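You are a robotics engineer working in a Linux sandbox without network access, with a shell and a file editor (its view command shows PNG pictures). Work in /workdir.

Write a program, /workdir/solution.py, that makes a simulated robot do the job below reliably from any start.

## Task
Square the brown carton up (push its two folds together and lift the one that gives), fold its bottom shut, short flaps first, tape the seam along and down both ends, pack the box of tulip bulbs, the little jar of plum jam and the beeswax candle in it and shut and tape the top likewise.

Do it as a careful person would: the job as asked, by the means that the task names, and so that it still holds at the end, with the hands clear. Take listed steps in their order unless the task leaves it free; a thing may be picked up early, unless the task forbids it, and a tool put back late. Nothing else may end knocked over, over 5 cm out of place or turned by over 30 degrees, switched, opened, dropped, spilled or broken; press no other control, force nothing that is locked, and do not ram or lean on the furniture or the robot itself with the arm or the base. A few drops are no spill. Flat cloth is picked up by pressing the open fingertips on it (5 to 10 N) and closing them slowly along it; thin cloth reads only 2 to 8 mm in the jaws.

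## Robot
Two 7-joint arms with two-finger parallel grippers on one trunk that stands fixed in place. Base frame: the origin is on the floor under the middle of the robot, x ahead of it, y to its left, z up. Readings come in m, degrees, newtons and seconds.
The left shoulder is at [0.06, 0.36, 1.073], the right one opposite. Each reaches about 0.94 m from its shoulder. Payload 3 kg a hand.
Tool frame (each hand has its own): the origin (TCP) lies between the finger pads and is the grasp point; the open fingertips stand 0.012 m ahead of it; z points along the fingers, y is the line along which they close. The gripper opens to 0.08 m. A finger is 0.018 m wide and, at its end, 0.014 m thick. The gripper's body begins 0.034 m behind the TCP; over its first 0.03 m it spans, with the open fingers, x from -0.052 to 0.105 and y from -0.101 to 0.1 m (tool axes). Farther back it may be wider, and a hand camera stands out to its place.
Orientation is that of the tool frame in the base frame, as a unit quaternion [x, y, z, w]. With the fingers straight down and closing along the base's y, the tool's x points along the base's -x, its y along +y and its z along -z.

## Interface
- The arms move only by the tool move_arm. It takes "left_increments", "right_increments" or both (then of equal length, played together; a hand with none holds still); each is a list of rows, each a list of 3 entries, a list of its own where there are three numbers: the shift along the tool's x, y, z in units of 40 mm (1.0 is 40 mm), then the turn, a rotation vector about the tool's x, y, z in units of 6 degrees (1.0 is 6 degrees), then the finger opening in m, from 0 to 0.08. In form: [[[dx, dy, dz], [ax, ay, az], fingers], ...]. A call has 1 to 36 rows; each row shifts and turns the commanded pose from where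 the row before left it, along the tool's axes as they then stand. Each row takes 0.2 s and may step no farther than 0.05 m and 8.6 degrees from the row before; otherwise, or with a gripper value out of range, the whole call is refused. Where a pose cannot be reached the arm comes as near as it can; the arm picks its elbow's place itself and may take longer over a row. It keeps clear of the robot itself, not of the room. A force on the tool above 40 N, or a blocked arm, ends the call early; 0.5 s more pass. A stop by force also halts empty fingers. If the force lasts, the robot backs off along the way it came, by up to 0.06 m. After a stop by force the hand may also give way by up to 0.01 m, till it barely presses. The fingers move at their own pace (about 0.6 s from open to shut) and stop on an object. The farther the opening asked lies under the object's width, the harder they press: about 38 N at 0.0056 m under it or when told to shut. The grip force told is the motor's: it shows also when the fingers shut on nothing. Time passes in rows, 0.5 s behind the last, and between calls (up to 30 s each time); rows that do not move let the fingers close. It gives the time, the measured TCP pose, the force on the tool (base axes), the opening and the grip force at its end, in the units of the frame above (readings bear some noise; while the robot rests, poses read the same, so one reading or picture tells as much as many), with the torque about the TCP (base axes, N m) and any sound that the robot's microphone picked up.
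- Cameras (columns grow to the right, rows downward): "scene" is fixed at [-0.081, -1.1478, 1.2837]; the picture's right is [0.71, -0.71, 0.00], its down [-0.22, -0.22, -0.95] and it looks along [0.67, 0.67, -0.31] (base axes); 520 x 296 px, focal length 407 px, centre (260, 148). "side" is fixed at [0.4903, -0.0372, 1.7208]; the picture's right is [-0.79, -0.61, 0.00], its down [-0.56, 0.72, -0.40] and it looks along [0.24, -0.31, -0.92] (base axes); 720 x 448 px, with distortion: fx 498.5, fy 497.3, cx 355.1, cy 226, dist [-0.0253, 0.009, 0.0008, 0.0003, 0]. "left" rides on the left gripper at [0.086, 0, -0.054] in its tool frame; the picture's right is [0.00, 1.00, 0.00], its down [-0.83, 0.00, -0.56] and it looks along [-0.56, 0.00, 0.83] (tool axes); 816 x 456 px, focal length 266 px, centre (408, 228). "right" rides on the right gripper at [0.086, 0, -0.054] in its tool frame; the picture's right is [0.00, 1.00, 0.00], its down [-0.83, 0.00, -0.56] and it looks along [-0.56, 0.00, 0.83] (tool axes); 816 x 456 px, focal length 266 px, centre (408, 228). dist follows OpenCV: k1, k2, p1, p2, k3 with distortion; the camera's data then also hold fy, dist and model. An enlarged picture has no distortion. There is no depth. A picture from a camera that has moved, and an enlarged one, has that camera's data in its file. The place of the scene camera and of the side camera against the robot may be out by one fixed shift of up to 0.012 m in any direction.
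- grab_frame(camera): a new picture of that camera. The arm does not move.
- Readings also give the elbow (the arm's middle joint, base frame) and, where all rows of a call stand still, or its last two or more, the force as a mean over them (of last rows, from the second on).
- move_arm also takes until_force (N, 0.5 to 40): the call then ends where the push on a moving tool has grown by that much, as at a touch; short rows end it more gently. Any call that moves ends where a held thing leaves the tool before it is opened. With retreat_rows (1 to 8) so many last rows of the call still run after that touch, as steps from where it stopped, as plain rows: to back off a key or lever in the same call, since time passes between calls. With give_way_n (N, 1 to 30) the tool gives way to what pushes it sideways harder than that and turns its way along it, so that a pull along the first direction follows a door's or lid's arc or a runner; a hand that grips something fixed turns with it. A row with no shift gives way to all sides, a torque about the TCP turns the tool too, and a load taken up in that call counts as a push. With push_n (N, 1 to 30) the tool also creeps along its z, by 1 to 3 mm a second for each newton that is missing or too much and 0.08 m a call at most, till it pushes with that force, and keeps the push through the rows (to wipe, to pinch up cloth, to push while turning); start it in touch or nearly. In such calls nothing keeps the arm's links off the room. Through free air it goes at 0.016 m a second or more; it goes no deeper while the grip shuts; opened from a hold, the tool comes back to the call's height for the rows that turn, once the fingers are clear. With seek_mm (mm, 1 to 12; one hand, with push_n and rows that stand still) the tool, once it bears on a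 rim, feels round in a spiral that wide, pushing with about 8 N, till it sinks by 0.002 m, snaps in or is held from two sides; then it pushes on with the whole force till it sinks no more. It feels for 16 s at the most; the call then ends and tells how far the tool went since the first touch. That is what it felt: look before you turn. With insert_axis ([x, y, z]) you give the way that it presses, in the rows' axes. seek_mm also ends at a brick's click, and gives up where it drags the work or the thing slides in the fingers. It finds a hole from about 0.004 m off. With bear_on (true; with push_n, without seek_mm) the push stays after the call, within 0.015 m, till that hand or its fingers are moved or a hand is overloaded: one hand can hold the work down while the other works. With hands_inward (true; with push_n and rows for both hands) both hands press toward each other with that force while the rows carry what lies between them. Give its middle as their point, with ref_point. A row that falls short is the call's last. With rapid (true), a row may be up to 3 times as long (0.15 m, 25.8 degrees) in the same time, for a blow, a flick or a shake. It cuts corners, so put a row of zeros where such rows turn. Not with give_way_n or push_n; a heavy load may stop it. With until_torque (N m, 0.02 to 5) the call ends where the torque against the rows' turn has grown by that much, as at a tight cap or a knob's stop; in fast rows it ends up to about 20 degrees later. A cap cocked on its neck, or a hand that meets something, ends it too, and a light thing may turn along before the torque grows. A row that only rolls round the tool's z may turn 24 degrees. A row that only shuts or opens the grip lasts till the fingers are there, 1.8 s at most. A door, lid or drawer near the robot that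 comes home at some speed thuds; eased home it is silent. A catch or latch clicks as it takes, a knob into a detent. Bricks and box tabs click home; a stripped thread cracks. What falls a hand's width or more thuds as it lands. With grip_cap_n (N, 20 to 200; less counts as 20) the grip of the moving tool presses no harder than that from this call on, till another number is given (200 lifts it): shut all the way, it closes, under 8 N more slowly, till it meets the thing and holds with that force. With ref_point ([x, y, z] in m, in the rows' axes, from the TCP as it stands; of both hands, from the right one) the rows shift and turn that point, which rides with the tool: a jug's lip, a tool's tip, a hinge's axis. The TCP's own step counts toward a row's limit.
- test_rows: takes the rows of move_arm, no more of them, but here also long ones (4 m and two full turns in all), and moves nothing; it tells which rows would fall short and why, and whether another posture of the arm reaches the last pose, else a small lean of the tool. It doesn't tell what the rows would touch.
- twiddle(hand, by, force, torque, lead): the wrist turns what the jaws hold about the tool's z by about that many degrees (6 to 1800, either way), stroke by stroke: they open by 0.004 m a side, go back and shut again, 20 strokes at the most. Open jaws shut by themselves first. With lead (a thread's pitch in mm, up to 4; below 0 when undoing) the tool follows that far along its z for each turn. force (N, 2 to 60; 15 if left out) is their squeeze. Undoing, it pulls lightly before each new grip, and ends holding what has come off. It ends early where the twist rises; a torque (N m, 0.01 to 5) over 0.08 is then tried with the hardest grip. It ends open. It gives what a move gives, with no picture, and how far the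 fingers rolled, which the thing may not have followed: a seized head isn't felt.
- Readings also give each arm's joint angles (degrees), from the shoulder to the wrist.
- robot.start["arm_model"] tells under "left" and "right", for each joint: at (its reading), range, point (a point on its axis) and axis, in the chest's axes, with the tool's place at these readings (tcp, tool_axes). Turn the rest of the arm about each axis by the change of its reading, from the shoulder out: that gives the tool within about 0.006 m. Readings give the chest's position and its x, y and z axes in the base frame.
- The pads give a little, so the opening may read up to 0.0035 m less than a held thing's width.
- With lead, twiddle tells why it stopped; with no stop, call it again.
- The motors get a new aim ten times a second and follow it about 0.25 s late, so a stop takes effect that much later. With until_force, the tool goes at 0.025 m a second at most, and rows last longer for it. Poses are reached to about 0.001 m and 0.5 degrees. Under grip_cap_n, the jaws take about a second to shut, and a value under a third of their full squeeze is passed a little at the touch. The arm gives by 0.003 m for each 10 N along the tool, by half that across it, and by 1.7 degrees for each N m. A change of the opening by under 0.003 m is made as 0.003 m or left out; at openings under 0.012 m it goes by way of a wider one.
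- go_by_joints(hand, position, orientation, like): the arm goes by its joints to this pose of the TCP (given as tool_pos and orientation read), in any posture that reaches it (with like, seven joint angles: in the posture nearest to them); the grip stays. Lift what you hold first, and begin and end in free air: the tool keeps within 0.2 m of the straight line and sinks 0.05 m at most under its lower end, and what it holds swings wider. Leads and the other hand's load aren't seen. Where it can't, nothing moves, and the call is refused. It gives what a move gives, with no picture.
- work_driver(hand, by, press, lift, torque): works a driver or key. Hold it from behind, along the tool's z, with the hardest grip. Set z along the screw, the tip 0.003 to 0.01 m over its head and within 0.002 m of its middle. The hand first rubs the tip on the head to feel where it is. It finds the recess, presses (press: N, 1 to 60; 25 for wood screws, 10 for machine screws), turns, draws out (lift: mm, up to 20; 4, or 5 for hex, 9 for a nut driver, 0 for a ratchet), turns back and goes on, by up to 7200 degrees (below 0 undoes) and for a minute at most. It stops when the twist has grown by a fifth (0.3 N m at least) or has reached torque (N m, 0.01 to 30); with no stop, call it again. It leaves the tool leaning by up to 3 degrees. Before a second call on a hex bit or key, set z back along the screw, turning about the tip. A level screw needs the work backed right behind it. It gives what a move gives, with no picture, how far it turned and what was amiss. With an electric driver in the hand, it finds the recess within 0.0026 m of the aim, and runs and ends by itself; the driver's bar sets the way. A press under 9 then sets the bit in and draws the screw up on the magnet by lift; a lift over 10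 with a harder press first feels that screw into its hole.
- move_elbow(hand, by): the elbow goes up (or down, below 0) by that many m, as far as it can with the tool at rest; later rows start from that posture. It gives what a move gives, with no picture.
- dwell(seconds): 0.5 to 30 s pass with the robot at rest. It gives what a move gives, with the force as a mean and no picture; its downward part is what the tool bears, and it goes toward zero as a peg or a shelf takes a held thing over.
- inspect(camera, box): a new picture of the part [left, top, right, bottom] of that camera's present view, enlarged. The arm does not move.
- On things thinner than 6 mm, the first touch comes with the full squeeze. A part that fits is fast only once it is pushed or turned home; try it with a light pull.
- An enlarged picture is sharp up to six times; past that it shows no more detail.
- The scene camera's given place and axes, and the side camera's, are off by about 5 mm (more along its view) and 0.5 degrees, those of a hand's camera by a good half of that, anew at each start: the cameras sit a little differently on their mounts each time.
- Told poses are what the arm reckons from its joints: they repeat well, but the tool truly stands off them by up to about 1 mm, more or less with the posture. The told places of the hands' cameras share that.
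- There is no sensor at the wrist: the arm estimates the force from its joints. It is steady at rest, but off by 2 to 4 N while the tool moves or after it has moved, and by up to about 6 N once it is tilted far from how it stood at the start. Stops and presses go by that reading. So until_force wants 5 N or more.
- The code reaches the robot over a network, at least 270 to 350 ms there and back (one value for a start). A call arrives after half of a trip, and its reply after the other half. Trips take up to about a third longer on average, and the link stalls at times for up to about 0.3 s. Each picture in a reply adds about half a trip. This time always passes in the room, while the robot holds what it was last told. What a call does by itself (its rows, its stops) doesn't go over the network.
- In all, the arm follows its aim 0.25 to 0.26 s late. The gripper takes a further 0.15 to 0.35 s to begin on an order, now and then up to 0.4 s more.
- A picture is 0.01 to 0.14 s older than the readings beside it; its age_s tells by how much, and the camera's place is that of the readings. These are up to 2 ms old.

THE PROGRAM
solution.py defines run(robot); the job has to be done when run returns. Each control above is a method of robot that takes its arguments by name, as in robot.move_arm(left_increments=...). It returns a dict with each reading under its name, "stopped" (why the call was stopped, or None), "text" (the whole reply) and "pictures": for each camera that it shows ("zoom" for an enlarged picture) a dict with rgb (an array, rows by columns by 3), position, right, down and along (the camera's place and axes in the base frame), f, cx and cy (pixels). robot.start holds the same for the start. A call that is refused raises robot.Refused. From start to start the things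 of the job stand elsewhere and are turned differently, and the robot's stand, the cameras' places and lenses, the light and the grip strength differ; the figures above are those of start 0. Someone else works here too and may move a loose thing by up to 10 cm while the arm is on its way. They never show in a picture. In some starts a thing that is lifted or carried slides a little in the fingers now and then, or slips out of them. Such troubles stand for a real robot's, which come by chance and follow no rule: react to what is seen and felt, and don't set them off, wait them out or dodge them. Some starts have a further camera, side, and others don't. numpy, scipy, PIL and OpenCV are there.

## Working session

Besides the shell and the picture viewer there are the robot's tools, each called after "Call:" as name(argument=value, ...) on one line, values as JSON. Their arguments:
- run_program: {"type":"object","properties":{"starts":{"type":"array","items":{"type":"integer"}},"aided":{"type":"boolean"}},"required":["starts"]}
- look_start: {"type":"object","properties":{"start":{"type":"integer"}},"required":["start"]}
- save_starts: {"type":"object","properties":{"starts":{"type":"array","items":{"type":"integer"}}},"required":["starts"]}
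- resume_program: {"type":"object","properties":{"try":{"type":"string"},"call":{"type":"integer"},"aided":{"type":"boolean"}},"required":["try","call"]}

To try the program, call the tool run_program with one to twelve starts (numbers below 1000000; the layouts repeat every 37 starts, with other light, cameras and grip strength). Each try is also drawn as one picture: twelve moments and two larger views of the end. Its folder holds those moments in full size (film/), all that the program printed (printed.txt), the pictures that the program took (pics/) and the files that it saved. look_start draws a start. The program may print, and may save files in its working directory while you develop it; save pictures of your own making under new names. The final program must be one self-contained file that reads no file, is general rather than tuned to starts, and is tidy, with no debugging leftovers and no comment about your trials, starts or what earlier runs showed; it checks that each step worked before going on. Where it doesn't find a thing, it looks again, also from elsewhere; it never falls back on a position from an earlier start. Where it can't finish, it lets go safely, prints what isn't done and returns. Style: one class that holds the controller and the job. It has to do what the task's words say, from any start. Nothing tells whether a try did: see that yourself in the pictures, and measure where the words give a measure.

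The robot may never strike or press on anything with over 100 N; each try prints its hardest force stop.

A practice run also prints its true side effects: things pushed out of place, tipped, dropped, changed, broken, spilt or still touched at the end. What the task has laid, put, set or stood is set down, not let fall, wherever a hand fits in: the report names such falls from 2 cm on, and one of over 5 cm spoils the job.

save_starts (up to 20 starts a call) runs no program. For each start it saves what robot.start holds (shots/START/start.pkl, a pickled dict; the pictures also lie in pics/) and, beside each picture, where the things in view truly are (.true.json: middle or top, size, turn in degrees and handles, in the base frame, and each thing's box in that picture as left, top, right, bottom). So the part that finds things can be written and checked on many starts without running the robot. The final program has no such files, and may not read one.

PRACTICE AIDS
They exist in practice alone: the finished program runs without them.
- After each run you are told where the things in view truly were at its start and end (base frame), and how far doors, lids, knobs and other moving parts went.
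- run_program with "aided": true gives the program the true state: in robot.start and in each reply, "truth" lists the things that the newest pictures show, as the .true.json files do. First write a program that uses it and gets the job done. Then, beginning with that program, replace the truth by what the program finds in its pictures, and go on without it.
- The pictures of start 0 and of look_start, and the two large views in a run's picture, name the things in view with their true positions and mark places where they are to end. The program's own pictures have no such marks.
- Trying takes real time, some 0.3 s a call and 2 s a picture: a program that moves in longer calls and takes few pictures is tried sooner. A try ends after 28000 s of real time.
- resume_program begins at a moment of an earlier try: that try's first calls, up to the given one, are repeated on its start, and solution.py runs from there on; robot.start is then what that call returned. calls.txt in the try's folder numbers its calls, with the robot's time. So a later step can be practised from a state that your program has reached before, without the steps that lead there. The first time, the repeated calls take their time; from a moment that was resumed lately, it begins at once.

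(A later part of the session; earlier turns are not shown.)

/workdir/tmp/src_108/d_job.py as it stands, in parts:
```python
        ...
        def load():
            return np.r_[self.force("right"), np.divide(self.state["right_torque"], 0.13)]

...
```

Call:
run_program(starts=[136,137,138,139,140,141,142,143,144,145,146,147])

```text
start 136: the program ran to its end; ended at 1038 s after 403 calls; force stops 0; side effects: none; picture: runs/110_start136/film.png
truly, at the start (base frame, m): brown carton middle [0.713, -0.253, 0.772], turned -96.0 degrees; box of tulip bulbs middle [0.618, -0.061, 0.791], turned 69.0 degrees; brown carton inside top [0.671, -0.249, 0.843], turned -96.0 degrees; little jar of plum jam middle [0.705, -0.528, 0.804], turned -64.0 degrees; beeswax candle middle [0.762, -0.041, 0.797], turned -65.0 degrees; brown carton back bottom flap middle [0.615, -0.383, 0.781], turned to 0.0 degrees (shut 90.0, open 0.0); brown carton right bottom flap middle [0.616, -0.414, 0.774], turned to -0.0 degrees (shut 90.0, open 0.0); brown carton front bottom flap middle [0.63, -0.244, 0.772], turned to 0.0 degrees (shut 90.0, open 0.0); brown carton left bottom flap middle [0.637, -0.215, 0.778], turned to 0.0 degrees (shut 90.0, open 0.0); brown carton back wall middle [0.699, -0.392, 0.781], turned to 178.0 degrees (shut 90.0, open 0.0); light swift arm middle [0.602, -0.475, 0.679], turned -90.0 degrees; brown carton left wall middle [0.716, -0.223, 0.778], turned to 2.0 degrees (shut 90.0, open 0.0); brown carton back top flap middle [0.782, -0.401, 0.781], turned to 0.0 degrees (shut 90.0, open 0.0); arm rest board middle [0.635, -0.475, 0.66], turned 180.0 degrees
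truly, at the end (base frame, m): brown carton middle [0.618, -0.198, 0.82], turned 165.0 degrees; box of tulip bulbs middle [0.679, -0.134, 0.798], turned 104.0 degrees; brown carton inside top [0.637, -0.129, 0.778], turned 165.0 degrees; little jar of plum jam middle [0.584, -0.084, 0.811], turned 77.0 degrees; beeswax candle middle [0.586, -0.146, 0.804], turned -89.0 degrees; brown carton front top flap middle [0.628, -0.164, 0.868], turned to 90.2 degrees (shut 90.0, open 0.0); light swift arm middle [0.602, -0.475, 0.679], turned -90.0 degrees; brown carton left top flap middle [0.698, -0.147, 0.864], turned to 89.9 degrees (shut 90.0, open 0.0); brown carton right top flap middle [0.571, -0.109, 0.864], turned to 89.9 degrees (shut 90.0, open 0.0)
truly, parts that move: brown carton back bottom flap turns from 90 (shut) to 0 (open) degrees: 0 at the start, -4.5 to 90.3 on the way, 90 at the end; brown carton right bottom flap turns from 90 (shut) to 0 (open) degrees: -0 at the start, -0 to 132.6 on the way, 89.7 at the end; brown carton front bottom flap turns from 90 (shut) to 0 (open) degrees: 0 at the start, -0.4 to 90.4 on the way, 90 at the end; brown carton left bottom flap turns from 90 (shut) to 0 (open) degrees: 0 at the start, 0 to 131 on the way, 89.7 at the end; brown carton back wall turns from 90 (shut) to 0 (open) degrees: 178 at the start, 45 to 178 on the way, 92.7 at the end; brown carton left wall turns from 90 (shut) to 0 (open) degrees: 2 at the start, 2 to 135 on the way, 87.3 at the end; brown carton back top flap turns from 90 (shut) to 0 (open) degrees: 0 at the start, -111.1 to 90.3 on the way, 90.2 at the end; brown carton left top flap turns from 90 (shut) to 0 (open) degrees: 0 at the start, -108.2 to 103 on the way, 89.9 at the end

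start 137: the program ran to its end; ended at 1077 s after 423 calls; force stops 0; side effects: none; picture: runs/110_start137/film.png
truly, at the start (base frame, m): brown carton middle [0.64, -0.315, 0.772], turned -2.0 degrees; box of tulip bulbs middle [0.632, -0.01, 0.791], turned 91.0 degrees; brown carton inside top [0.638, -0.357, 0.843], turned -2.0 degrees; little jar of plum jam middle [0.68, -0.536, 0.804], turned -79.0 degrees; beeswax candle middle [0.73, -0.073, 0.797], turned -80.0 degrees; brown carton left bottom flap middle [0.606, -0.394, 0.778], turned to 0.0 degrees (shut 90.0, open 0.0); brown carton left top flap middle [0.613, -0.234, 0.778], turned to 0.0 degrees (shut 90.0, open 0.0); brown carton left wall middle [0.609, -0.314, 0.778], turned to 2.0 degrees (shut 90.0, open 0.0); brown carton front top flap middle [0.643, -0.232, 0.772], turned to 0.0 degrees (shut 90.0, open 0.0); brown carton front bottom flap middle [0.636, -0.399, 0.772], turned to 0.0 degrees (shut 90.0, open 0.0)
truly, at the end (base frame, m): brown carton middle [0.621, -0.199, 0.82], turned 164.0 degrees; box of tulip bulbs middle [0.684, -0.139, 0.798], turned 103.0 degrees; brown carton inside top [0.641, -0.131, 0.778], turned 164.0 degrees; little jar of plum jam middle [0.593, -0.08, 0.811], turned 58.0 degrees; beeswax candle middle [0.589, -0.145, 0.804], turned -75.0 degrees; brown carton front top flap middle [0.631, -0.165, 0.868], turned to 90.2 degrees (shut 90.0, open 0.0); teal tape gun middle [0.746, -0.681, 0.799], turned 5.0 degrees; brown carton left top flap middle [0.701, -0.15, 0.864], turned to 89.9 degrees (shut 90.0, open 0.0); brown carton right top flap middle [0.575, -0.109, 0.864], turned to 89.9 degrees (shut 90.0, open 0.0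)
truly, parts that move: brown carton left bottom flap turns from 90 (shut) to 0 (open) degrees: 0 at the start, 0 to 135.7 on the way, 89.7 at the end; brown carton left top flap turns from 90 (shut) to 0 (open) degrees: 0 at the start, -109.6 to 102.1 on the way, 89.9 at the end; brown carton left wall turns from 90 (shut) to 0 (open) degrees: 2 at the start, 2 to 135 on the way, 87.3 at the end; brown carton front top flap turns from 90 (shut) to 0 (open) degrees: 0 at the start, -115.1 to 90.4 on the way, 90.2 at the end; brown carton front bottom flap turns from 90 (shut) to 0 (open) degrees: 0 at the start, -0.7 to 90.5 on the way, 90 at the end; brown carton back bottom flap turns from 90 (shut) to 0 (open) degrees: 0 at the start, -3.4 to 90.3 on the way, 90 at the end; brown carton right bottom flap turns from 90 (shut) to 0 (open) degrees: -0 at the start, -0.1 to 130.3 on the way, 89.7 at the end; brown carton back wall turns from 90 (shut) to 0 (open) degrees: 178 at the start, 45 to 178 on the way, 92.7 at the end

start 138: the program ran to its end; ended at 1462 s after 516 calls; force stops 0; side effects: none; picture: runs/110_start138/film.png
truly, at the start (base frame, m): brown carton middle [0.707, -0.248, 0.772], turned -74.0 degrees; box of tulip bulbs middle [0.606, -0.055, 0.791], turned 58.0 degrees; brown carton inside top [0.667, -0.26, 0.843], turned -74.0 degrees; little jar of plum jam middle [0.68, -0.533, 0.804], turned -74.0 degrees; beeswax candle middle [0.702, -0.03, 0.797], turned -68.0 degrees; brown carton back bottom flap middle [0.666, -0.406, 0.781], turned to 0.0 degrees (shut 90.0, open 0.0); brown carton right bottom flap middle [0.678, -0.433, 0.774], turned to -0.0 degrees (shut 90.0, open 0.0); brown carton front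 bottom flap middle [0.627, -0.271, 0.772], turned to 0.0 degrees (shut 90.0, open 0.0); brown carton back wall middle [0.746, -0.382, 0.781], turned to 178.0 degrees (shut 90.0, open 0.0); brown carton left bottom flap middle [0.622, -0.241, 0.778], turned to 0.0 degrees (shut 90.0, open 0.0); brown carton right wall middle [0.755, -0.411, 0.774], turned to 2.0 degrees (shut 90.0, open 0.0); arm rest board middle [0.635, -0.475, 0.66], turned 180.0 degrees
truly, at the end (base frame, m): brown carton middle [0.616, -0.205, 0.82], turned 162.0 degrees; box of tulip bulbs middle [0.682, -0.145, 0.798], turned 101.0 degrees; brown carton inside top [0.638, -0.136, 0.778], turned 162.0 degrees; little jar of plum jam middle [0.59, -0.09, 0.811], turned 94.0 degrees; beeswax candle middle [0.587, -0.151, 0.804], turned -62.0 degrees; brown carton front top flap middle [0.627, -0.171, 0.868], turned to 90.2 degrees (shut 90.0, open 0.0); brown carton left top flap middle [0.698, -0.157, 0.864], turned to 89.9 degrees (shut 90.0, open 0.0); brown carton right top flap middle [0.573, -0.114, 0.864], turned to 89.9 degrees (shut 90.0, open 0.0)
truly, parts that move: brown carton back bottom flap turns from 90 (shut) to 0 (open) degrees: 0 at the start, -3.4 to 90.3 on the way, 90 at the end; brown carton right bottom flap turns from 90 (shut) to 0 (open) degrees: -0 at the start, -0 to 133.6 on the way, 89.7 at the end; brown carton front bottom flap turns from 90 (shut) to 0 (open) degrees: 0 at the start, -0.1 to 90.5 on the way, 90 at the end; brown carton back wall turns from 90 (shut) to 0 (open) degrees: 178 at the start, 45 to 178 on the way, 92.2 at the end; brown carton left bottom flap turns from 90 (shut) to 0 (open) degrees: 0 at the start, 0 to 130.5 on the way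, 89.7 at the end; brown carton right wall turns from 90 (shut) to 0 (open) degrees: 2 at the start, 2 to 135 on the way, 87.8 at the end; brown carton left wall turns from 90 (shut) to 0 (open) degrees: 2 at the start, 2 to 135 on the way, 87.8 at the end; brown carton left top flap turns from 90 (shut) to 0 (open) degrees: 0 at the start, -107.7 to 101.9 on the way, 89.9 at the end
Trying to tape the top: stopped in row 12 (right hand): the held thing left the tool; the commanded pose is now the measured one
Trying to put the tape gun back: the tape gun is not where it was seen
Trying to put the tape gun back: the tape gun is not where it was seen
Trying to put the tape gun back: the tape gun is not where it was seen
Trying to put the tape gun back: the tape gun is not where it was seen
Trying to put the tape gun back: the tape gun is not where it was seen
Trying to put the tape gun back: the tape gun is not where it was seen
Not done: put the tape gun back

start 139: the program ran to its end; ended at 1058 s after 410 calls; force stops 0; side effects: none; picture: runs/110_start139/film.png
truly, at the start (base frame, m): box of tulip bulbs middle [0.62, -0.03, 0.791], turned -90.0 degrees; brown carton inside top [0.7, -0.212, 0.843], turned -99.0 degrees; little jar of plum jam middle [0.69, -0.545, 0.804], turned -90.0 degrees; beeswax candle middle [0.73, -0.05, 0.797], turned -90.0 degrees; brown carton back bottom flap middle [0.636, -0.343, 0.781], turned to 0.0 degrees (shut 90.0, open 0.0); brown carton right bottom flap middle [0.635, -0.374, 0.774], turned to -0.0 degrees (shut 90.0, open 0.0); brown carton front bottom flap middle [0.659, -0.205, 0.772], turned to 0.0 degrees (shut 90.0, open 0.0); brown carton left bottom flap middle [0.668, -0.176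, 0.778], turned to 0.0 degrees (shut 90.0, open 0.0); brown carton back wall middle [0.719, -0.357, 0.781], turned to 178.0 degrees (shut 90.0, open 0.0); brown carton left wall middle [0.747, -0.189, 0.778], turned to 2.0 degrees (shut 90.0, open 0.0)
truly, at the end (base frame, m): brown carton middle [0.618, -0.201, 0.82], turned 164.0 degrees; box of tulip bulbs middle [0.681, -0.14, 0.798], turned -77.0 degrees; brown carton inside top [0.637, -0.132, 0.778], turned 164.0 degrees; little jar of plum jam middle [0.588, -0.085, 0.811], turned 51.0 degrees; beeswax candle middle [0.586, -0.148, 0.804], turned -82.0 degrees; brown carton front top flap middle [0.628, -0.167, 0.868], turned to 90.2 degrees (shut 90.0, open 0.0); teal tape gun middle [0.732, -0.674, 0.799], turned 0.0 degrees; brown carton left top flap middle [0.698, -0.15, 0.864], turned to 89.9 degrees (shut 90.0, open 0.0); brown carton right top flap middle [0.571, -0.112, 0.864], turned to 89.9 degrees (shut 90.0, open 0.0)
truly, parts that move: brown carton back bottom flap turns from 90 (shut) to 0 (open) degrees: 0 at the start, -3.2 to 90.3 on the way, 90 at the end; brown carton right bottom flap turns from 90 (shut) to 0 (open) degrees: -0 at the start, -0 to 129.4 on the way, 89.7 at the end; brown carton front bottom flap turns from 90 (shut) to 0 (open) degrees: 0 at the start, -0.2 to 90.4 on the way, 90 at the end; brown carton left bottom flap turns from 90 (shut) to 0 (open) degrees: 0 at the start, 0 to 134.6 on the way, 89.7 at the end; brown carton back wall turns from 90 (shut) to 0 (open) degrees: 178 at the start, 45 to 178 on the way, 92.6 at the end; brown carton left wall turns from 90 (shut) to 0 (open) degrees: 2 at the start, 2 to 135 on the way, 87.4 at the end; brown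 carton back top flap turns from 90 (shut) to 0 (open) degrees: 0 at the start, -113.5 to 90.3 on the way, 90.2 at the end; brown carton right wall turns from 90 (shut) to 0 (open) degrees: 2 at the start, 2 to 135 on the way, 87.4 at the end

start 140: the program ran to its end; ended at 1091 s after 416 calls; force stops 0; side effects: none; picture: runs/110_start140/film.png
truly, at the start (base frame, m): brown carton middle [0.706, -0.226, 0.772], turned -116.0 degrees; box of tulip bulbs middle [0.595, -0.001, 0.791], turned -97.0 degrees; brown carton inside top [0.668, -0.207, 0.843], turned -116.0 degrees; little jar of plum jam middle [0.717, -0.534, 0.804], turned -73.0 degrees; beeswax candle middle [0.746, -0.066, 0.797], turned -97.0 degrees; brown carton right bottom flap middle [0.559, -0.343, 0.774], turned to -0.0 degrees (shut 90.0, open 0.0); brown carton back bottom flap middle [0.569, -0.315, 0.781], turned to 0.0 degrees (shut 90.0, open 0.0); brown carton back wall middle [0.644, -0.352, 0.781], turned to 178.0 degrees (shut 90.0, open 0.0); brown carton back top flap middle [0.72, -0.389, 0.781], turned to 0.0 degrees (shut 90.0, open 0.0); brown carton front bottom flap middle [0.631, -0.189, 0.772], turned to 0.0 degrees (shut 90.0, open 0.0); brown carton left bottom flap middle [0.647, -0.164, 0.778], turned to 0.0 degrees (shut 90.0, open 0.0); brown carton left wall middle [0.719, -0.199, 0.778], turned to 2.0 degrees (shut 90.0, open 0.0); light swift arm middle [0.602, -0.475, 0.679], turned -90.0 degrees; brown carton front top flap middle [0.781, -0.263, 0.772], turned to 0.0 degrees (shut 90.0, open 0.0); brown carton left top flap middle [0.791, -0.234, 0.778], turned to 0.0 degrees (shut 90.0, open 0.0); arm rest board middle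 [0.635, -0.475, 0.66], turned 180.0 degrees
truly, at the end (base frame, m): brown carton middle [0.617, -0.204, 0.82], turned 162.0 degrees; box of tulip bulbs middle [0.683, -0.143, 0.798], turned -78.0 degrees; brown carton inside top [0.638, -0.135, 0.778], turned 162.0 degrees; little jar of plum jam middle [0.589, -0.089, 0.811], turned 66.0 degrees; beeswax candle middle [0.588, -0.151, 0.804], turned -151.0 degrees; brown carton front top flap middle [0.627, -0.17, 0.868], turned to 90.2 degrees (shut 90.0, open 0.0); light swift arm middle [0.602, -0.475, 0.679], turned -90.0 degrees; brown carton left top flap middle [0.698, -0.156, 0.864], turned to 89.9 degrees (shut 90.0, open 0.0); brown carton right top flap middle [0.573, -0.113, 0.864], turned to 89.9 degrees (shut 90.0, open 0.0)
truly, parts that move: brown carton right bottom flap turns from 90 (shut) to 0 (open) degrees: -0 at the start, -0 to 129.2 on the way, 89.7 at the end; brown carton back bottom flap turns from 90 (shut) to 0 (open) degrees: 0 at the start, -3.3 to 90.3 on the way, 90 at the end; brown carton back wall turns from 90 (shut) to 0 (open) degrees: 178 at the start, 45 to 178 on the way, 92.7 at the end; brown carton back top flap turns from 90 (shut) to 0 (open) degrees: 0 at the start, -110.6 to 90.3 on the way, 90.2 at the end; brown carton front bottom flap turns from 90 (shut) to 0 (open) degrees: 0 at the start, -0.4 to 90.4 on the way, 90 at the end; brown carton left bottom flap turns from 90 (shut) to 0 (open) degrees: 0 at the start, 0 to 131.6 on the way, 89.7 at the end; brown carton left wall turns from 90 (shut) to 0 (open) degrees: 2 at the start, 2 to 135 on the way, 87.3 at the end; brown carton front top flap turns from 90 (shut) to 0 (open) degrees: 0 at the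 start, -111.7 to 90.4 on the way, 90.2 at the end

start 141: the program ran to its end; ended at 1020 s after 402 calls; force stops 0; side effects: none; picture: runs/110_start141/film.png
truly, at the start (base frame, m): brown carton middle [0.722, -0.238, 0.772], turned -68.0 degrees; box of tulip bulbs middle [0.608, -0.013, 0.791], turned -90.0 degrees; brown carton inside top [0.683, -0.254, 0.843], turned -68.0 degrees; little jar of plum jam middle [0.663, -0.524, 0.804], turned -77.0 degrees; beeswax candle middle [0.708, -0.06, 0.797], turned -105.0 degrees; brown carton back bottom flap middle [0.697, -0.4, 0.781], turned to 0.0 degrees (shut 90.0, open 0.0); brown carton front bottom flap middle [0.644, -0.27, 0.772], turned to 0.0 degrees (shut 90.0, open 0.0); brown carton left bottom flap middle [0.636, -0.241, 0.778], turned to 0.0 degrees (shut 90.0, open 0.0); brown carton right bottom flap middle [0.712, -0.426, 0.774], turned to -0.0 degrees (shut 90.0, open 0.0)
truly, at the end (base frame, m): brown carton middle [0.617, -0.198, 0.82], turned 163.0 degrees; box of tulip bulbs middle [0.681, -0.139, 0.798], turned -77.0 degrees; brown carton inside top [0.638, -0.13, 0.778], turned 163.0 degrees; little jar of plum jam middle [0.588, -0.084, 0.811], turned 94.0 degrees; beeswax candle middle [0.586, -0.145, 0.804], turned -99.0 degrees; brown carton front top flap middle [0.627, -0.164, 0.868], turned to 90.2 degrees (shut 90.0, open 0.0); teal tape gun middle [0.721, -0.674, 0.799], turned 6.0 degrees; brown carton left top flap middle [0.698, -0.149, 0.864], turned to 89.9 degrees (shut 90.0, open 0.0); brown carton right top flap middle [0.572, -0.108, 0.864], turned to 89.9 degrees (shut 90.0, open 0.0)
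truly, parts that move: brown carton back bottom flap turns from 90 (shut) to 0 (open) degrees: 0 at the start, -3.5 to 90.3 on the way, 90 at the end; brown carton front bottom flap turns from 90 (shut) to 0 (open) degrees: 0 at the start, -0.3 to 90.4 on the way, 90 at the end; brown carton left bottom flap turns from 90 (shut) to 0 (open) degrees: 0 at the start, 0 to 129.5 on the way, 89.7 at the end; brown carton right bottom flap turns from 90 (shut) to 0 (open) degrees: -0 at the start, -0 to 135 on the way, 89.7 at the end; brown carton left wall turns from 90 (shut) to 0 (open) degrees: 2 at the start, 2 to 135 on the way, 87.3 at the end; brown carton back wall turns from 90 (shut) to 0 (open) degrees: 178 at the start, 45 to 178 on the way, 92.7 at the end; brown carton right wall turns from 90 (shut) to 0 (open) degrees: 2 at the start, 2 to 135 on the way, 87.3 at the end; brown carton left top flap turns from 90 (shut) to 0 (open) degrees: 0 at the start, -108.6 to 103 on the way, 89.9 at the end

start 142: the program ran to its end; ended at 1034 s after 410 calls; force stops 0; side effects: none; picture: runs/110_start142/film.png
truly, at the start (base frame, m): box of tulip bulbs middle [0.617, 0.006, 0.791], turned 38.0 degrees; brown carton inside top [0.687, -0.212, 0.843], turned -126.0 degrees; little jar of plum jam middle [0.719, -0.53, 0.804], turned -93.0 degrees; beeswax candle middle [0.716, -0.043, 0.797], turned -112.0 degrees; brown carton right bottom flap middle [0.556, -0.327, 0.774], turned to -0.0 degrees (shut 90.0, open 0.0); brown carton back bottom flap middle [0.571, -0.3, 0.781], turned to 0.0 degrees (shut 90.0, open 0.0); brown carton right wall middle [0.62, -0.374, 0.774], turned to 2.0 degrees (shut 90.0, open 0.0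); brown carton back wall middle [0.638, -0.35, 0.781], turned to 178.0 degrees (shut 90.0, open 0.0); brown carton right top flap middle [0.685, -0.421, 0.774], turned to -0.0 degrees (shut 90.0, open 0.0); brown carton back top flap middle [0.706, -0.399, 0.781], turned to 0.0 degrees (shut 90.0, open 0.0); brown carton front bottom flap middle [0.653, -0.187, 0.772], turned to 0.0 degrees (shut 90.0, open 0.0); brown carton left bottom flap middle [0.674, -0.165, 0.778], turned to 0.0 degrees (shut 90.0, open 0.0); arm rest board middle [0.635, -0.475, 0.66], turned 180.0 degrees; brown carton left wall middle [0.738, -0.212, 0.778], turned to 2.0 degrees (shut 90.0, open 0.0); brown carton front top flap middle [0.788, -0.286, 0.772], turned to 0.0 degrees (shut 90.0, open 0.0); brown carton left top flap middle [0.803, -0.259, 0.778], turned to 0.0 degrees (shut 90.0, open 0.0)
truly, at the end (base frame, m): brown carton middle [0.612, -0.2, 0.82], turned 164.0 degrees; box of tulip bulbs middle [0.674, -0.138, 0.798], turned 103.0 degrees; brown carton inside top [0.632, -0.131, 0.778], turned 164.0 degrees; little jar of plum jam middle [0.581, -0.086, 0.811], turned 49.0 degrees; beeswax candle middle [0.578, -0.145, 0.804], turned 16.0 degrees; brown carton front top flap middle [0.622, -0.165, 0.868], turned to 90.2 degrees (shut 90.0, open 0.0); brown carton left top flap middle [0.692, -0.149, 0.864], turned to 89.9 degrees (shut 90.0, open 0.0); brown carton right top flap middle [0.565, -0.11, 0.864], turned to 89.9 degrees (shut 90.0, open 0.0)
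truly, parts that move: brown carton right bottom flap turns from 90 (shut) to 0 (open) degrees: -0 at the start, -0 to 129.9 on the way, 89.7 at the end; brown carton back bottom flap turns from 90 (shut) to 0 (open) degrees: 0 at the start, -4.1 to 90.3 on the way, 90 at the end; brown carton right wall turns from 90 (shut) to 0 (open) degrees: 2 at the start, 2 to 135 on the way, 87.3 at the end; brown carton back wall turns from 90 (shut) to 0 (open) degrees: 178 at the start, 45 to 178 on the way, 92.7 at the end; brown carton right top flap turns from 90 (shut) to 0 (open) degrees: -0 at the start, -108.9 to 98 on the way, 89.9 at the end; brown carton back top flap turns from 90 (shut) to 0 (open) degrees: 0 at the start, -111.4 to 90.3 on the way, 90.2 at the end; brown carton front bottom flap turns from 90 (shut) to 0 (open) degrees: 0 at the start, -0.1 to 90.4 on the way, 90 at the end; brown carton left bottom flap turns from 90 (shut) to 0 (open) degrees: 0 at the start, 0 to 130.8 on the way, 89.7 at the end

start 143: the program ran to its end; ended at 1002 s after 394 calls; force stops 0; side effects: none; picture: runs/110_start143/film.png
truly, at the start (base frame, m): brown carton middle [0.675, -0.245, 0.772], turned -86.0 degrees; box of tulip bulbs middle [0.635, 0.01, 0.791], turned -12.0 degrees; brown carton inside top [0.633, -0.248, 0.843], turned -86.0 degrees; little jar of plum jam middle [0.676, -0.53, 0.804], turned -104.0 degrees; beeswax candle middle [0.751, -0.074, 0.797], turned -116.0 degrees; brown carton back bottom flap middle [0.601, -0.39, 0.781], turned to 0.0 degrees (shut 90.0, open 0.0); brown carton right bottom flap middle [0.607, -0.42, 0.774], turned to -0.0 degrees (shut 90.0, open 0.0); brown carton front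 bottom flap middle [0.591, -0.251, 0.772], turned to 0.0 degrees (shut 90.0, open 0.0); brown carton left bottom flap middle [0.593, -0.22, 0.778], turned to 0.0 degrees (shut 90.0, open 0.0); brown carton back wall middle [0.684, -0.384, 0.781], turned to 178.0 degrees (shut 90.0, open 0.0); brown carton left wall middle [0.673, -0.215, 0.778], turned to 2.0 degrees (shut 90.0, open 0.0); brown carton left top flap middle [0.752, -0.209, 0.778], turned to 0.0 degrees (shut 90.0, open 0.0)
truly, at the end (base frame, m): brown carton middle [0.618, -0.201, 0.82], turned 164.0 degrees; box of tulip bulbs middle [0.681, -0.14, 0.798], turned -76.0 degrees; brown carton inside top [0.638, -0.133, 0.778], turned 164.0 degrees; little jar of plum jam middle [0.587, -0.087, 0.811], turned 66.0 degrees; beeswax candle middle [0.587, -0.149, 0.804], turned -168.0 degrees; brown carton front top flap middle [0.628, -0.167, 0.868], turned to 90.2 degrees (shut 90.0, open 0.0); teal tape gun middle [0.728, -0.685, 0.799], turned -9.0 degrees; brown carton left top flap middle [0.698, -0.152, 0.864], turned to 89.9 degrees (shut 90.0, open 0.0); brown carton right top flap middle [0.572, -0.112, 0.864], turned to 89.9 degrees (shut 90.0, open 0.0)
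truly, parts that move: brown carton back bottom flap turns from 90 (shut) to 0 (open) degrees: 0 at the start, -4.2 to 90.3 on the way, 90 at the end; brown carton right bottom flap turns from 90 (shut) to 0 (open) degrees: -0 at the start, -0 to 129.5 on the way, 89.7 at the end; brown carton front bottom flap turns from 90 (shut) to 0 (open) degrees: 0 at the start, -0.3 to 90.5 on the way, 90 at the end; brown carton left bottom flap turns from 90 (shut) to 0 (open) degrees: 0 at the start, 0 to 135.4 on the way, 89.7 at the end; brown carton back wall turns from 90 (shut) to 0 (open) degrees: 178 at the start, 45 to 178 on the way, 92.8 at the end; brown carton left wall turns from 90 (shut) to 0 (open) degrees: 2 at the start, 2 to 135 on the way, 87.2 at the end; brown carton left top flap turns from 90 (shut) to 0 (open) degrees: 0 at the start, -110.2 to 103 on the way, 89.9 at the end; brown carton back top flap turns from 90 (shut) to 0 (open) degrees: 0 at the start, -111.8 to 90.3 on the way, 90.2 at the end

start 144: the program ran to its end; ended at 1092 s after 424 calls; force stops 0; side effects: none; picture: runs/110_start144/film.png
truly, at the start (base frame, m): brown carton middle [0.683, -0.242, 0.772], turned -78.0 degrees; box of tulip bulbs middle [0.619, -0.041, 0.791], turned 53.0 degrees; brown carton inside top [0.642, -0.251, 0.843], turned -78.0 degrees; little jar of plum jam middle [0.726, -0.545, 0.804], turned -86.0 degrees; beeswax candle middle [0.729, -0.027, 0.797], turned -73.0 degrees; brown carton back bottom flap middle [0.631, -0.397, 0.781], turned to 0.0 degrees (shut 90.0, open 0.0); brown carton right bottom flap middle [0.641, -0.426, 0.774], turned to -0.0 degrees (shut 90.0, open 0.0); brown carton front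 bottom flap middle [0.601, -0.26, 0.772], turned to 0.0 degrees (shut 90.0, open 0.0); brown carton back wall middle [0.713, -0.379, 0.781], turned to 178.0 degrees (shut 90.0, open 0.0); light swift arm middle [0.602, -0.475, 0.679], turned -90.0 degrees; brown carton left bottom flap middle [0.598, -0.23, 0.778], turned to 0.0 degrees (shut 90.0, open 0.0); arm rest board middle [0.635, -0.475, 0.66], turned 180.0 degrees; brown carton left wall middle [0.676, -0.213, 0.778], turned to 2.0 degrees (shut 90.0, open 0.0); teal tape gun middle [0.729, -0.697, 0.799], turned 3.0 degrees; brown carton back top flap middle [0.795, -0.361, 0.781], turned to 0.0 degrees (shut 90.0, open 0.0)
truly, at the end (base frame, m): brown carton middle [0.618, -0.196, 0.82], turned 166.0 degrees; box of tulip bulbs middle [0.679, -0.133, 0.798], turned 105.0 degrees; brown carton inside top [0.636, -0.126, 0.778], turned 166.0 degrees; little jar of plum jam middle [0.585, -0.082, 0.811], turned 61.0 degrees; beeswax candle middle [0.583, -0.142, 0.804], turned -124.0 degrees; brown carton front top flap middle [0.627, -0.161, 0.868], turned to 90.2 degrees (shut 90.0, open 0.0); light swift arm middle [0.602, -0.475, 0.679], turned -90.0 degrees; teal tape gun middle [0.731, -0.697, 0.799], turned 3.0 degrees; brown carton right top flap middle [0.569, -0.107, 0.864], turned to 89.9 degrees (shut 90.0, open 0.0); brown carton left top flap middle [0.697, -0.143, 0.864], turned to 89.9 degrees (shut 90.0, open 0.0)
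truly, parts that move: brown carton back bottom flap turns from 90 (shut) to 0 (open) degrees: 0 at the start, -3.7 to 90.3 on the way, 90 at the end; brown carton right bottom flap turns from 90 (shut) to 0 (open) degrees: -0 at the start, -0 to 132 on the way, 89.7 at the end; brown carton front bottom flap turns from 90 (shut) to 0 (open) degrees: 0 at the start, -0.3 to 90.4 on the way, 90 at the end; brown carton back wall turns from 90 (shut) to 0 (open) degrees: 178 at the start, 45 to 178 on the way, 92.7 at the end; brown carton left bottom flap turns from 90 (shut) to 0 (open) degrees: 0 at the start, 0 to 131.7 on the way, 89.7 at the end; brown carton left wall turns from 90 (shut) to 0 (open) degrees: 2 at the start, 2 to 135 on the way, 87.3 at the end; brown carton back top flap turns from 90 (shut) to 0 (open) degrees: 0 at the start, -111.5 to 90.3 on the way, 90.2 at the end; brown carton left top flap turns from 90 (shut) to 0 (open) degrees: 0 at the start, -107.7 to 102 on the way, 89.9 at the end
Trying to tape the top: stopped in row 4 (right hand): the held thing left the tool; the commanded pose is now the measured one

start 145: the program ran to its end; ended at 1094 s after 410 calls; force stops 0; side effects: none; picture: runs/110_start145/film.png
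truly, at the start (base frame, m): brown carton middle [0.74, -0.31, 0.772], turned -92.0 degrees; box of tulip bulbs middle [0.588, -0.075, 0.791], turned 101.0 degrees; brown carton inside top [0.698, -0.308, 0.843], turned -92.0 degrees; little jar of plum jam middle [0.676, -0.574, 0.804], turned -75.0 degrees; beeswax candle middle [0.727, -0.082, 0.797], turned -64.0 degrees; brown carton back bottom flap middle [0.651, -0.446, 0.781], turned to 0.0 degrees (shut 90.0, open 0.0); brown carton right bottom flap middle [0.654, -0.476, 0.774], turned to -0.0 degrees (shut 90.0, open 0.0); brown carton front bottom flap middle [0.657, -0.306, 0.772], turned to 0.0 degrees (shut 90.0, open 0.0); brown carton left bottom flap middle [0.662, -0.276, 0.778], turned to 0.0 degrees (shut 90.0, open 0.0); brown carton back wall middle [0.735, -0.449, 0.781], turned to 178.0 degrees (shut 90.0, open 0.0)
truly, at the end (base frame, m): brown carton middle [0.614, -0.199, 0.82], turned 166.0 degrees; box of tulip bulbs middle [0.676, -0.138, 0.798], turned 105.0 degrees; brown carton inside top [0.632, -0.13, 0.778], turned 166.0 degrees; little jar of plum jam middle [0.582, -0.086, 0.811], turned 97.0 degrees; beeswax candle middle [0.579, -0.147, 0.804], turned 96.0 degrees; brown carton front top flap middle [0.623, -0.165, 0.868], turned to 90.2 degrees (shut 90.0, open 0.0); light swift arm middle [0.602, -0.525, 0.679], turned -90.0 degrees; brown carton right top flap middle [0.565, -0.111, 0.864], turned to 89.9 degrees (shut 90.0, open 0.0); brown carton left top flap middle [0.692, -0.147, 0.864], turned to 89.9 degrees (shut 90.0, open 0.0)
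truly, parts that move: brown carton back bottom flap turns from 90 (shut) to 0 (open) degrees: 0 at the start, -4.2 to 90.3 on the way, 90 at the end; brown carton right bottom flap turns from 90 (shut) to 0 (open) degrees: -0 at the start, -0 to 132.6 on the way, 89.7 at the end; brown carton front bottom flap turns from 90 (shut) to 0 (open) degrees: 0 at the start, -0.2 to 90.4 on the way, 90 at the end; brown carton left bottom flap turns from 90 (shut) to 0 (open) degrees: 0 at the start, 0 to 130.4 on the way, 89.7 at the end; brown carton back wall turns from 90 (shut) to 0 (open) degrees: 178 at the start, 45 to 178 on the way, 92.7 at the end; brown carton back top flap turns from 90 (shut) to 0 (open) degrees: 0 at the start, -112 to 90.3 on the way, 90.2 at the end; brown carton left wall turns from 90 (shut) to 0 (open) degrees: 2 at the start, 2 to 135 on the way, 87.3 at the end; brown carton left top flap turns from 90 (shut) to 0 (open) degrees: 0 at the start, -109.2 to 103.8 on the way, 89.9 at the end

start 146: the program ran to its end; ended at 1019 s after 392 calls; force stops 0; side effects: none; picture: runs/110_start146/film.png
truly, at the start (base frame, m): brown carton middle [0.742, -0.225, 0.772], turned -84.0 degrees; box of tulip bulbs middle [0.607, -0.033, 0.791], turned -131.0 degrees; brown carton inside top [0.7, -0.229, 0.843], turned -84.0 degrees; little jar of plum jam middle [0.676, -0.53, 0.804], turned -95.0 degrees; beeswax candle middle [0.715, -0.07, 0.797], turned -63.0 degrees; brown carton back bottom flap middle [0.672, -0.372, 0.781], turned to 0.0 degrees (shut 90.0, open 0.0); brown carton front bottom flap middle [0.659, -0.233, 0.772], turned to 0.0 degrees (shut 90.0, open 0.0); brown carton right bottom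 flap middle [0.679, -0.402, 0.774], turned to -0.0 degrees (shut 90.0, open 0.0); brown carton left bottom flap middle [0.66, -0.202, 0.778], turned to 0.0 degrees (shut 90.0, open 0.0); brown carton back wall middle [0.756, -0.364, 0.781], turned to 178.0 degrees (shut 90.0, open 0.0); brown carton left wall middle [0.739, -0.195, 0.778], turned to 2.0 degrees (shut 90.0, open 0.0); checked napkin middle [0.969, 0.066, 0.807], its own corners [[1.05, -0.029, 0.783], [0.895, 0.105, 0.775], [1.008, 0.147, 0.775], [1.03, 0.123, 0.775]], 23% lying open
truly, at the end (base frame, m): brown carton middle [0.615, -0.202, 0.82], turned 162.0 degrees; box of tulip bulbs middle [0.68, -0.141, 0.798], turned -79.0 degrees; brown carton inside top [0.637, -0.133, 0.778], turned 162.0 degrees; little jar of plum jam middle [0.588, -0.086, 0.811], turned 75.0 degrees; beeswax candle middle [0.586, -0.149, 0.804], turned -90.0 degrees; brown carton front top flap middle [0.626, -0.168, 0.868], turned to 90.2 degrees (shut 90.0, open 0.0); teal tape gun middle [0.732, -0.671, 0.799], turned -8.0 degrees; brown carton left top flap middle [0.697, -0.153, 0.864], turned to 89.9 degrees (shut 90.0, open 0.0); brown carton right top flap middle [0.571, -0.111, 0.864], turned to 89.9 degrees (shut 90.0, open 0.0)
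truly, parts that move: brown carton back bottom flap turns from 90 (shut) to 0 (open) degrees: 0 at the start, -3.3 to 90.3 on the way, 90 at the end; brown carton front bottom flap turns from 90 (shut) to 0 (open) degrees: 0 at the start, -0.4 to 90.4 on the way, 90 at the end; brown carton right bottom flap turns from 90 (shut) to 0 (open) degrees: -0 at the start, -0 to 134.9 on the way, 89.7 at the end; brown carton left bottom flap turns from 90 (shut) to 0 (open) degrees: 0 at the start, 0 to 131.4 on the way, 89.7 at the end; brown carton back wall turns from 90 (shut) to 0 (open) degrees: 178 at the start, 45 to 178 on the way, 92.7 at the end; brown carton left wall turns from 90 (shut) to 0 (open) degrees: 2 at the start, 2 to 135 on the way, 87.3 at the end; brown carton left top flap turns from 90 (shut) to 0 (open) degrees: 0 at the start, -110.1 to 105.4 on the way, 89.9 at the end; brown carton front top flap turns from 90 (shut) to 0 (open) degrees: 0 at the start, -112.7 to 90.4 on the way, 90.2 at the end

start 147: the program ran to its end; ended at 1315 s after 477 calls; force stops 0; side effects: none; picture: runs/110_start147/film.png
truly, at the start (base frame, m): brown carton middle [0.641, -0.25, 0.772], turned -89.0 degrees; box of tulip bulbs middle [0.622, -0.013, 0.791], turned -66.0 degrees; brown carton inside top [0.598, -0.25, 0.843], turned -89.0 degrees; little jar of plum jam middle [0.688, -0.534, 0.804], turned -117.0 degrees; beeswax candle middle [0.72, -0.045, 0.797], turned -97.0 degrees; brown carton back bottom flap middle [0.559, -0.391, 0.781], turned to 0.0 degrees (shut 90.0, open 0.0); brown carton right bottom flap middle [0.563, -0.421, 0.774], turned to -0.0 degrees (shut 90.0, open 0.0); brown carton left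 bottom flap middle [0.56, -0.221, 0.778], turned to 0.0 degrees (shut 90.0, open 0.0); brown carton back wall middle [0.643, -0.39, 0.781], turned to 178.0 degrees (shut 90.0, open 0.0); brown carton right wall middle [0.643, -0.42, 0.774], turned to 2.0 degrees (shut 90.0, open 0.0); brown carton left wall middle [0.64, -0.22, 0.778], turned to 2.0 degrees (shut 90.0, open 0.0); brown carton front bottom flap middle [0.557, -0.251, 0.772], turned to 0.0 degrees (shut 90.0, open 0.0); brown carton left top flap middle [0.72, -0.218, 0.778], turned to 0.0 degrees (shut 90.0, open 0.0); brown carton back top flap middle [0.726, -0.388, 0.781], turned to 0.0 degrees (shut 90.0, open 0.0); brown carton front top flap middle [0.724, -0.249, 0.772], turned to 0.0 degrees (shut 90.0, open 0.0)
truly, at the end (base frame, m): brown carton middle [0.616, -0.205, 0.82], turned 162.0 degrees; box of tulip bulbs middle [0.681, -0.146, 0.798], turned -78.0 degrees; brown carton inside top [0.638, -0.137, 0.778], turned 162.0 degrees; little jar of plum jam middle [0.589, -0.09, 0.811], turned 22.0 degrees; beeswax candle middle [0.584, -0.152, 0.804], turned -91.0 degrees; brown carton front top flap middle [0.627, -0.171, 0.868], turned to 90.2 degrees (shut 90.0, open 0.0); light swift arm middle [0.602, -0.475, 0.679], turned -90.0 degrees; teal tape gun middle [0.757, -0.667, 0.799], turned -1.0 degrees; brown carton left top flap middle [0.697, -0.157, 0.864], turned to 89.9 degrees (shut 90.0, open 0.0); brown carton right top flap middle [0.572, -0.114, 0.864], turned to 89.9 degrees (shut 90.0, open 0.0)
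truly, parts that move: brown carton back bottom flap turns from 90 (shut) to 0 (open) degrees: 0 at the start, -4.3 to 90.3 on the way, 90 at the end; brown carton right bottom flap turns from 90 (shut) to 0 (open) degrees: -0 at the start, -0 to 132.9 on the way, 89.7 at the end; brown carton left bottom flap turns from 90 (shut) to 0 (open) degrees: 0 at the start, 0 to 132.7 on the way, 89.7 at the end; brown carton back wall turns from 90 (shut) to 0 (open) degrees: 178 at the start, 45 to 178 on the way, 92.7 at the end; brown carton right wall turns from 90 (shut) to 0 (open) degrees: 2 at the start, 2 to 135 on the way, 87.3 at the end; brown carton left wall turns from 90 (shut) to 0 (open) degrees: 2 at the start, 2 to 135 on the way, 87.3 at the end; brown carton front bottom flap turns from 90 (shut) to 0 (open) degrees: 0 at the start, -0.3 to 90.4 on the way, 90 at the end; brown carton left top flap turns from 90 (shut) to 0 (open) degrees: 0 at the start, -118.3 to 105 on the way, 89.9 at the end
Trying to tape the bottom: stopped in row 25 (right hand): the held thing left the tool; the commanded pose is now the measured one
```

```bash
cd /workdir; cmp solution.py tmp/final_3.py && echo same; ls runs/110_start138/pics | grep png | tail -48 | tr '\n' ' '; echo; tail -n 130 runs/110_start138/calls.txt | awk '{printf "%s:%s:%s ", $1,$2,substr($4,1,4)}'
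```

```text
same
397_right.png 399_right.png 454_left.png 455_right.png 458_left.png 459_right.png 462_left.png 463_right.png 467_right.png 469_right.png 472_right.png 474_right.png 478_left.png 479_right.png 483_left.png 484_right.png 487_right.png 491_left.png 492_right.png 495_left.png 496_right.png 500_right.png 505_left.png 506_right.png 509_left.png 510_right.png 514_right.png 518_left.png 519_right.png 522_left.png 523_right.png 528_right.png 532_left.png 533_right.png 536_left.png 537_right.png 541_right.png 545_left.png 546_right.png 550_left.png 551_right.png 555_right.png 557_right.png 561_left.png 562_right.png 565_left.png 566_right.png 570_right.png 
387:1022.7:move 388:1025.0:move 389:1027.3:move 390:1029.4:move 391:1031.5:move 392:1034.7:move 393:1038.2:move 394:1040.3:move 395:1042.4:move 396:1044.7:move 397:1052.7:move 398:1055.9:move 399:1057.8:move 400:1059.5:move 401:1061.5:move 402:1065.5:move 403:1065.9:grab 404:1066.6:grab 405:1069.6:move 406:1073.7:move 407:1074.0:grab 408:1074.7:grab 409:1092.4:move 410:1096.6:move 411:1097.2:grab 412:1097.8:grab 413:1103.3:move 414:1107.9:move 415:1108.3:grab 416:1115.0:move 417:1115.4:grab 418:1117.2:move 419:1122.2:move 420:1122.7:grab 421:1128.8:move 422:1129.1:grab 423:1137.0:move 424:1139.1:move 425:1142.8:move 426:1143.1:grab 427:1143.8:grab 428:1161.3:move 429:1165.3:move 430:1165.7:grab 431:1166.4:grab 432:1172.4:move 433:1177.2:move 434:1177.6:grab 435:1183.7:move 436:1185.3:move 437:1190.1:move 438:1190.5:grab 439:1191.2:grab 440:1194.2:move 441:1198.2:move 442:1198.6:grab 443:1199.3:grab 444:1216.6:move 445:1218.2:move 446:1221.5:move 447:1221.9:grab 448:1227.7:move 449:1229.2:move 450:1233.3:move 451:1233.7:grab 452:1234.3:grab 453:1237.6:move 454:1241.6:move 455:1242.0:grab 456:1242.6:grab 457:1260.7:move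 458:1262.3:move 459:1266.4:move 460:1266.8:grab 461:1272.5:move 462:1274.1:move 463:1278.1:move 464:1278.5:grab 465:1279.2:grab 466:1282.3:move 467:1286.3:move 468:1286.7:grab 469:1287.3:grab 470:1304.0:move 471:1305.6:move 472:1309.7:move 473:1310.1:grab 474:1315.7:move 475:1317.2:move 476:1321.5:move 477:1321.9:grab 478:1322.5:grab 479:1325.6:move 480:1329.8:move 481:1330.2:grab 482:1330.8:grab 483:1348.5:move 484:1350.1:move 485:1354.2:move 486:1354.6:grab 487:1360.4:move 488:1362.0:move 489:1366.2:move 490:1366.6:grab 491:1367.3:grab 492:1370.4:move 493:1374.7:move 494:1375.1:grab 495:1375.8:grab 496:1393.8:move 497:1395.3:move 498:1398.8:move 499:1399.2:grab 500:1404.9:move 501:1405.3:grab 502:1411.7:move 503:1413.3:move 504:1416.9:move 505:1417.3:grab 506:1417.9:grab 507:1435.4:move 508:1439.7:move 509:1440.2:grab 510:1440.8:grab 511:1446.9:move 512:1451.5:move 513:1452.0:grab 514:1457.5:move 515:1459.0:move 516:1462.0:move 
```

View /workdir/runs/110_start138/film.png

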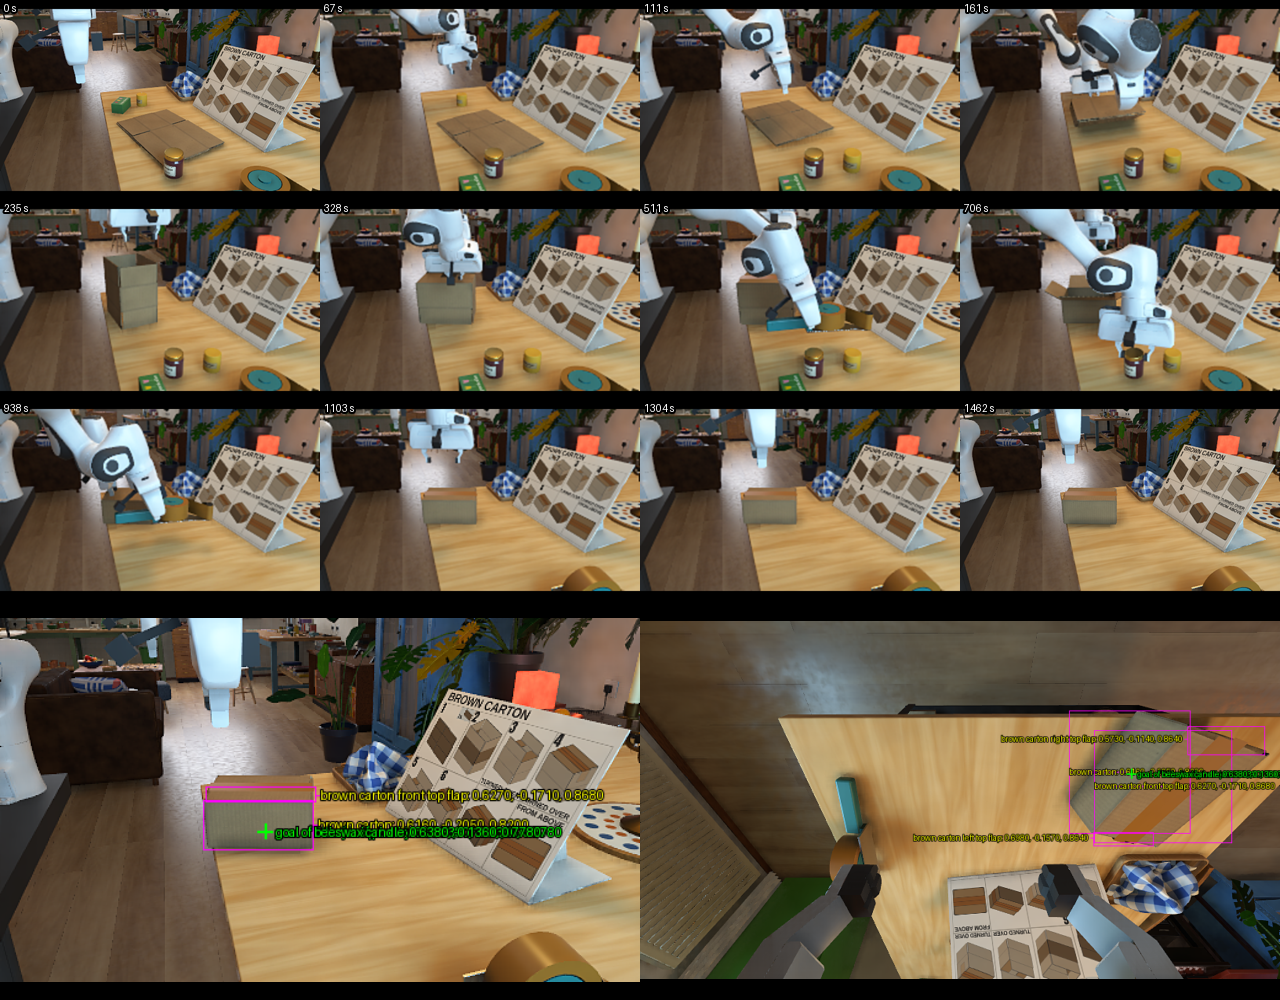

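```bash
cd /workdir; python3 - <<'E'
from PIL import Image
import numpy as np,json
ns=[463,472,474,487,500,514]
ims=[np.array(Image.open('runs/110_start138/pics/%03d_right.png'%n).convert('RGB')) for n in ns]
Image.fromarray(np.vstack([np.hstack(ims[i:i+2]) for i in range(0,6,2)])).save('tmp/v.png')
for n in ns:
    c=json.load(open('runs/110_start138/pics/%03d_right.json'%n)); print(n,np.round(c['position'],3),np.round(c['along'],2),np.round(c['right'],2))
E
cat vis/raw.py
```

```text
463 [ 0.57  -0.341  1.092] [ 0.16  0.53 -0.83] [-0.95  0.3   0.  ]
472 [ 0.724 -0.714  1.055] [ 0.76 -0.05 -0.65] [0.07 1.   0.  ]
474 [ 0.728 -0.717  0.948] [ 0.75 -0.06 -0.66] [ 0.08  1.   -0.  ]
487 [ 0.72  -0.722  1.061] [ 0.93  0.   -0.36] [-0.  1.  0.]
500 [ 0.722 -0.7    1.077] [ 0.74 -0.04 -0.67] [0.06 1.   0.  ]
514 [ 0.719 -0.722  1.06 ] [ 0.94 -0.   -0.35] [0. 1. 0.]
"""offline harness on bare pictures (no looks.jsonl)"""
from off import *
from PIL import Image
def entry(run,n,gap=0.08):
    f=glob.glob('/workdir/runs/%s/pics/%03d_*.json'%(run,n))[0]; c={k:(np.array(v) if isinstance(v,list) else v) for k,v in json.load(open(f)).items()}
    Rt=Rotation.from_matrix(np.column_stack([c[k] for k in('right','down','along')])@A0.T).as_matrix()
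    c['rgb']=np.array(Image.open(f[:-5]+'.png').convert('RGB'))
    return dict(cam=f.split('_')[-1][:-5],pic=c,pose=(c['position']-Rt@CAM,Rt),gap=gap)
class Raw(Off):
    def start(s,run):
        ns=sorted(int(f.split('/')[-1].split('_')[0]) for f in glob.glob('/workdir/runs/%s/pics/*_right.json'%run)); s.run=run
        n=[k for k in ns if k>0][0]; s.at(n); s.calibrate('right'); return s
    def at(s,n,gap=0.08): e=entry(s.run,n,gap); s.g={e['cam']:e}; return s
    def grab_frame(s,camera): return {'pictures':{camera:s.g[camera]['pic']}}
    def view(s,n,gap=0.08):
        s.at(n,gap); v=s.look(list(s.g)[0]); v.rgb=list(s.g.values())[0]['pic']['rgb']; return v
def overlay(v,ends,z=3,col=(0,255,255),im=None):
    if im is None: im=cv2.resize(v.rgb,None,fx=z,fy=z,interpolation=cv2.INTER_CUBIC)
    for u in S.project(v,ends.mean(1)):
        if np.abs(u).max()<2000: cv2.circle(im,tuple(np.round(((u+.5)*z-.5)*16).astype(int)),16,col,-1,cv2.LINE_AA,4)
    return im
def crop(im,v,p,z,r=110):
    u=(S.project(v,np.array(p))*z).astype(int); im=np.pad(im,((r*z,r*z),(r*z,r*z),(0,0))); return im[u[1]:u[1]+2*r*z,u[0]:u[0]+2*r*z]
```

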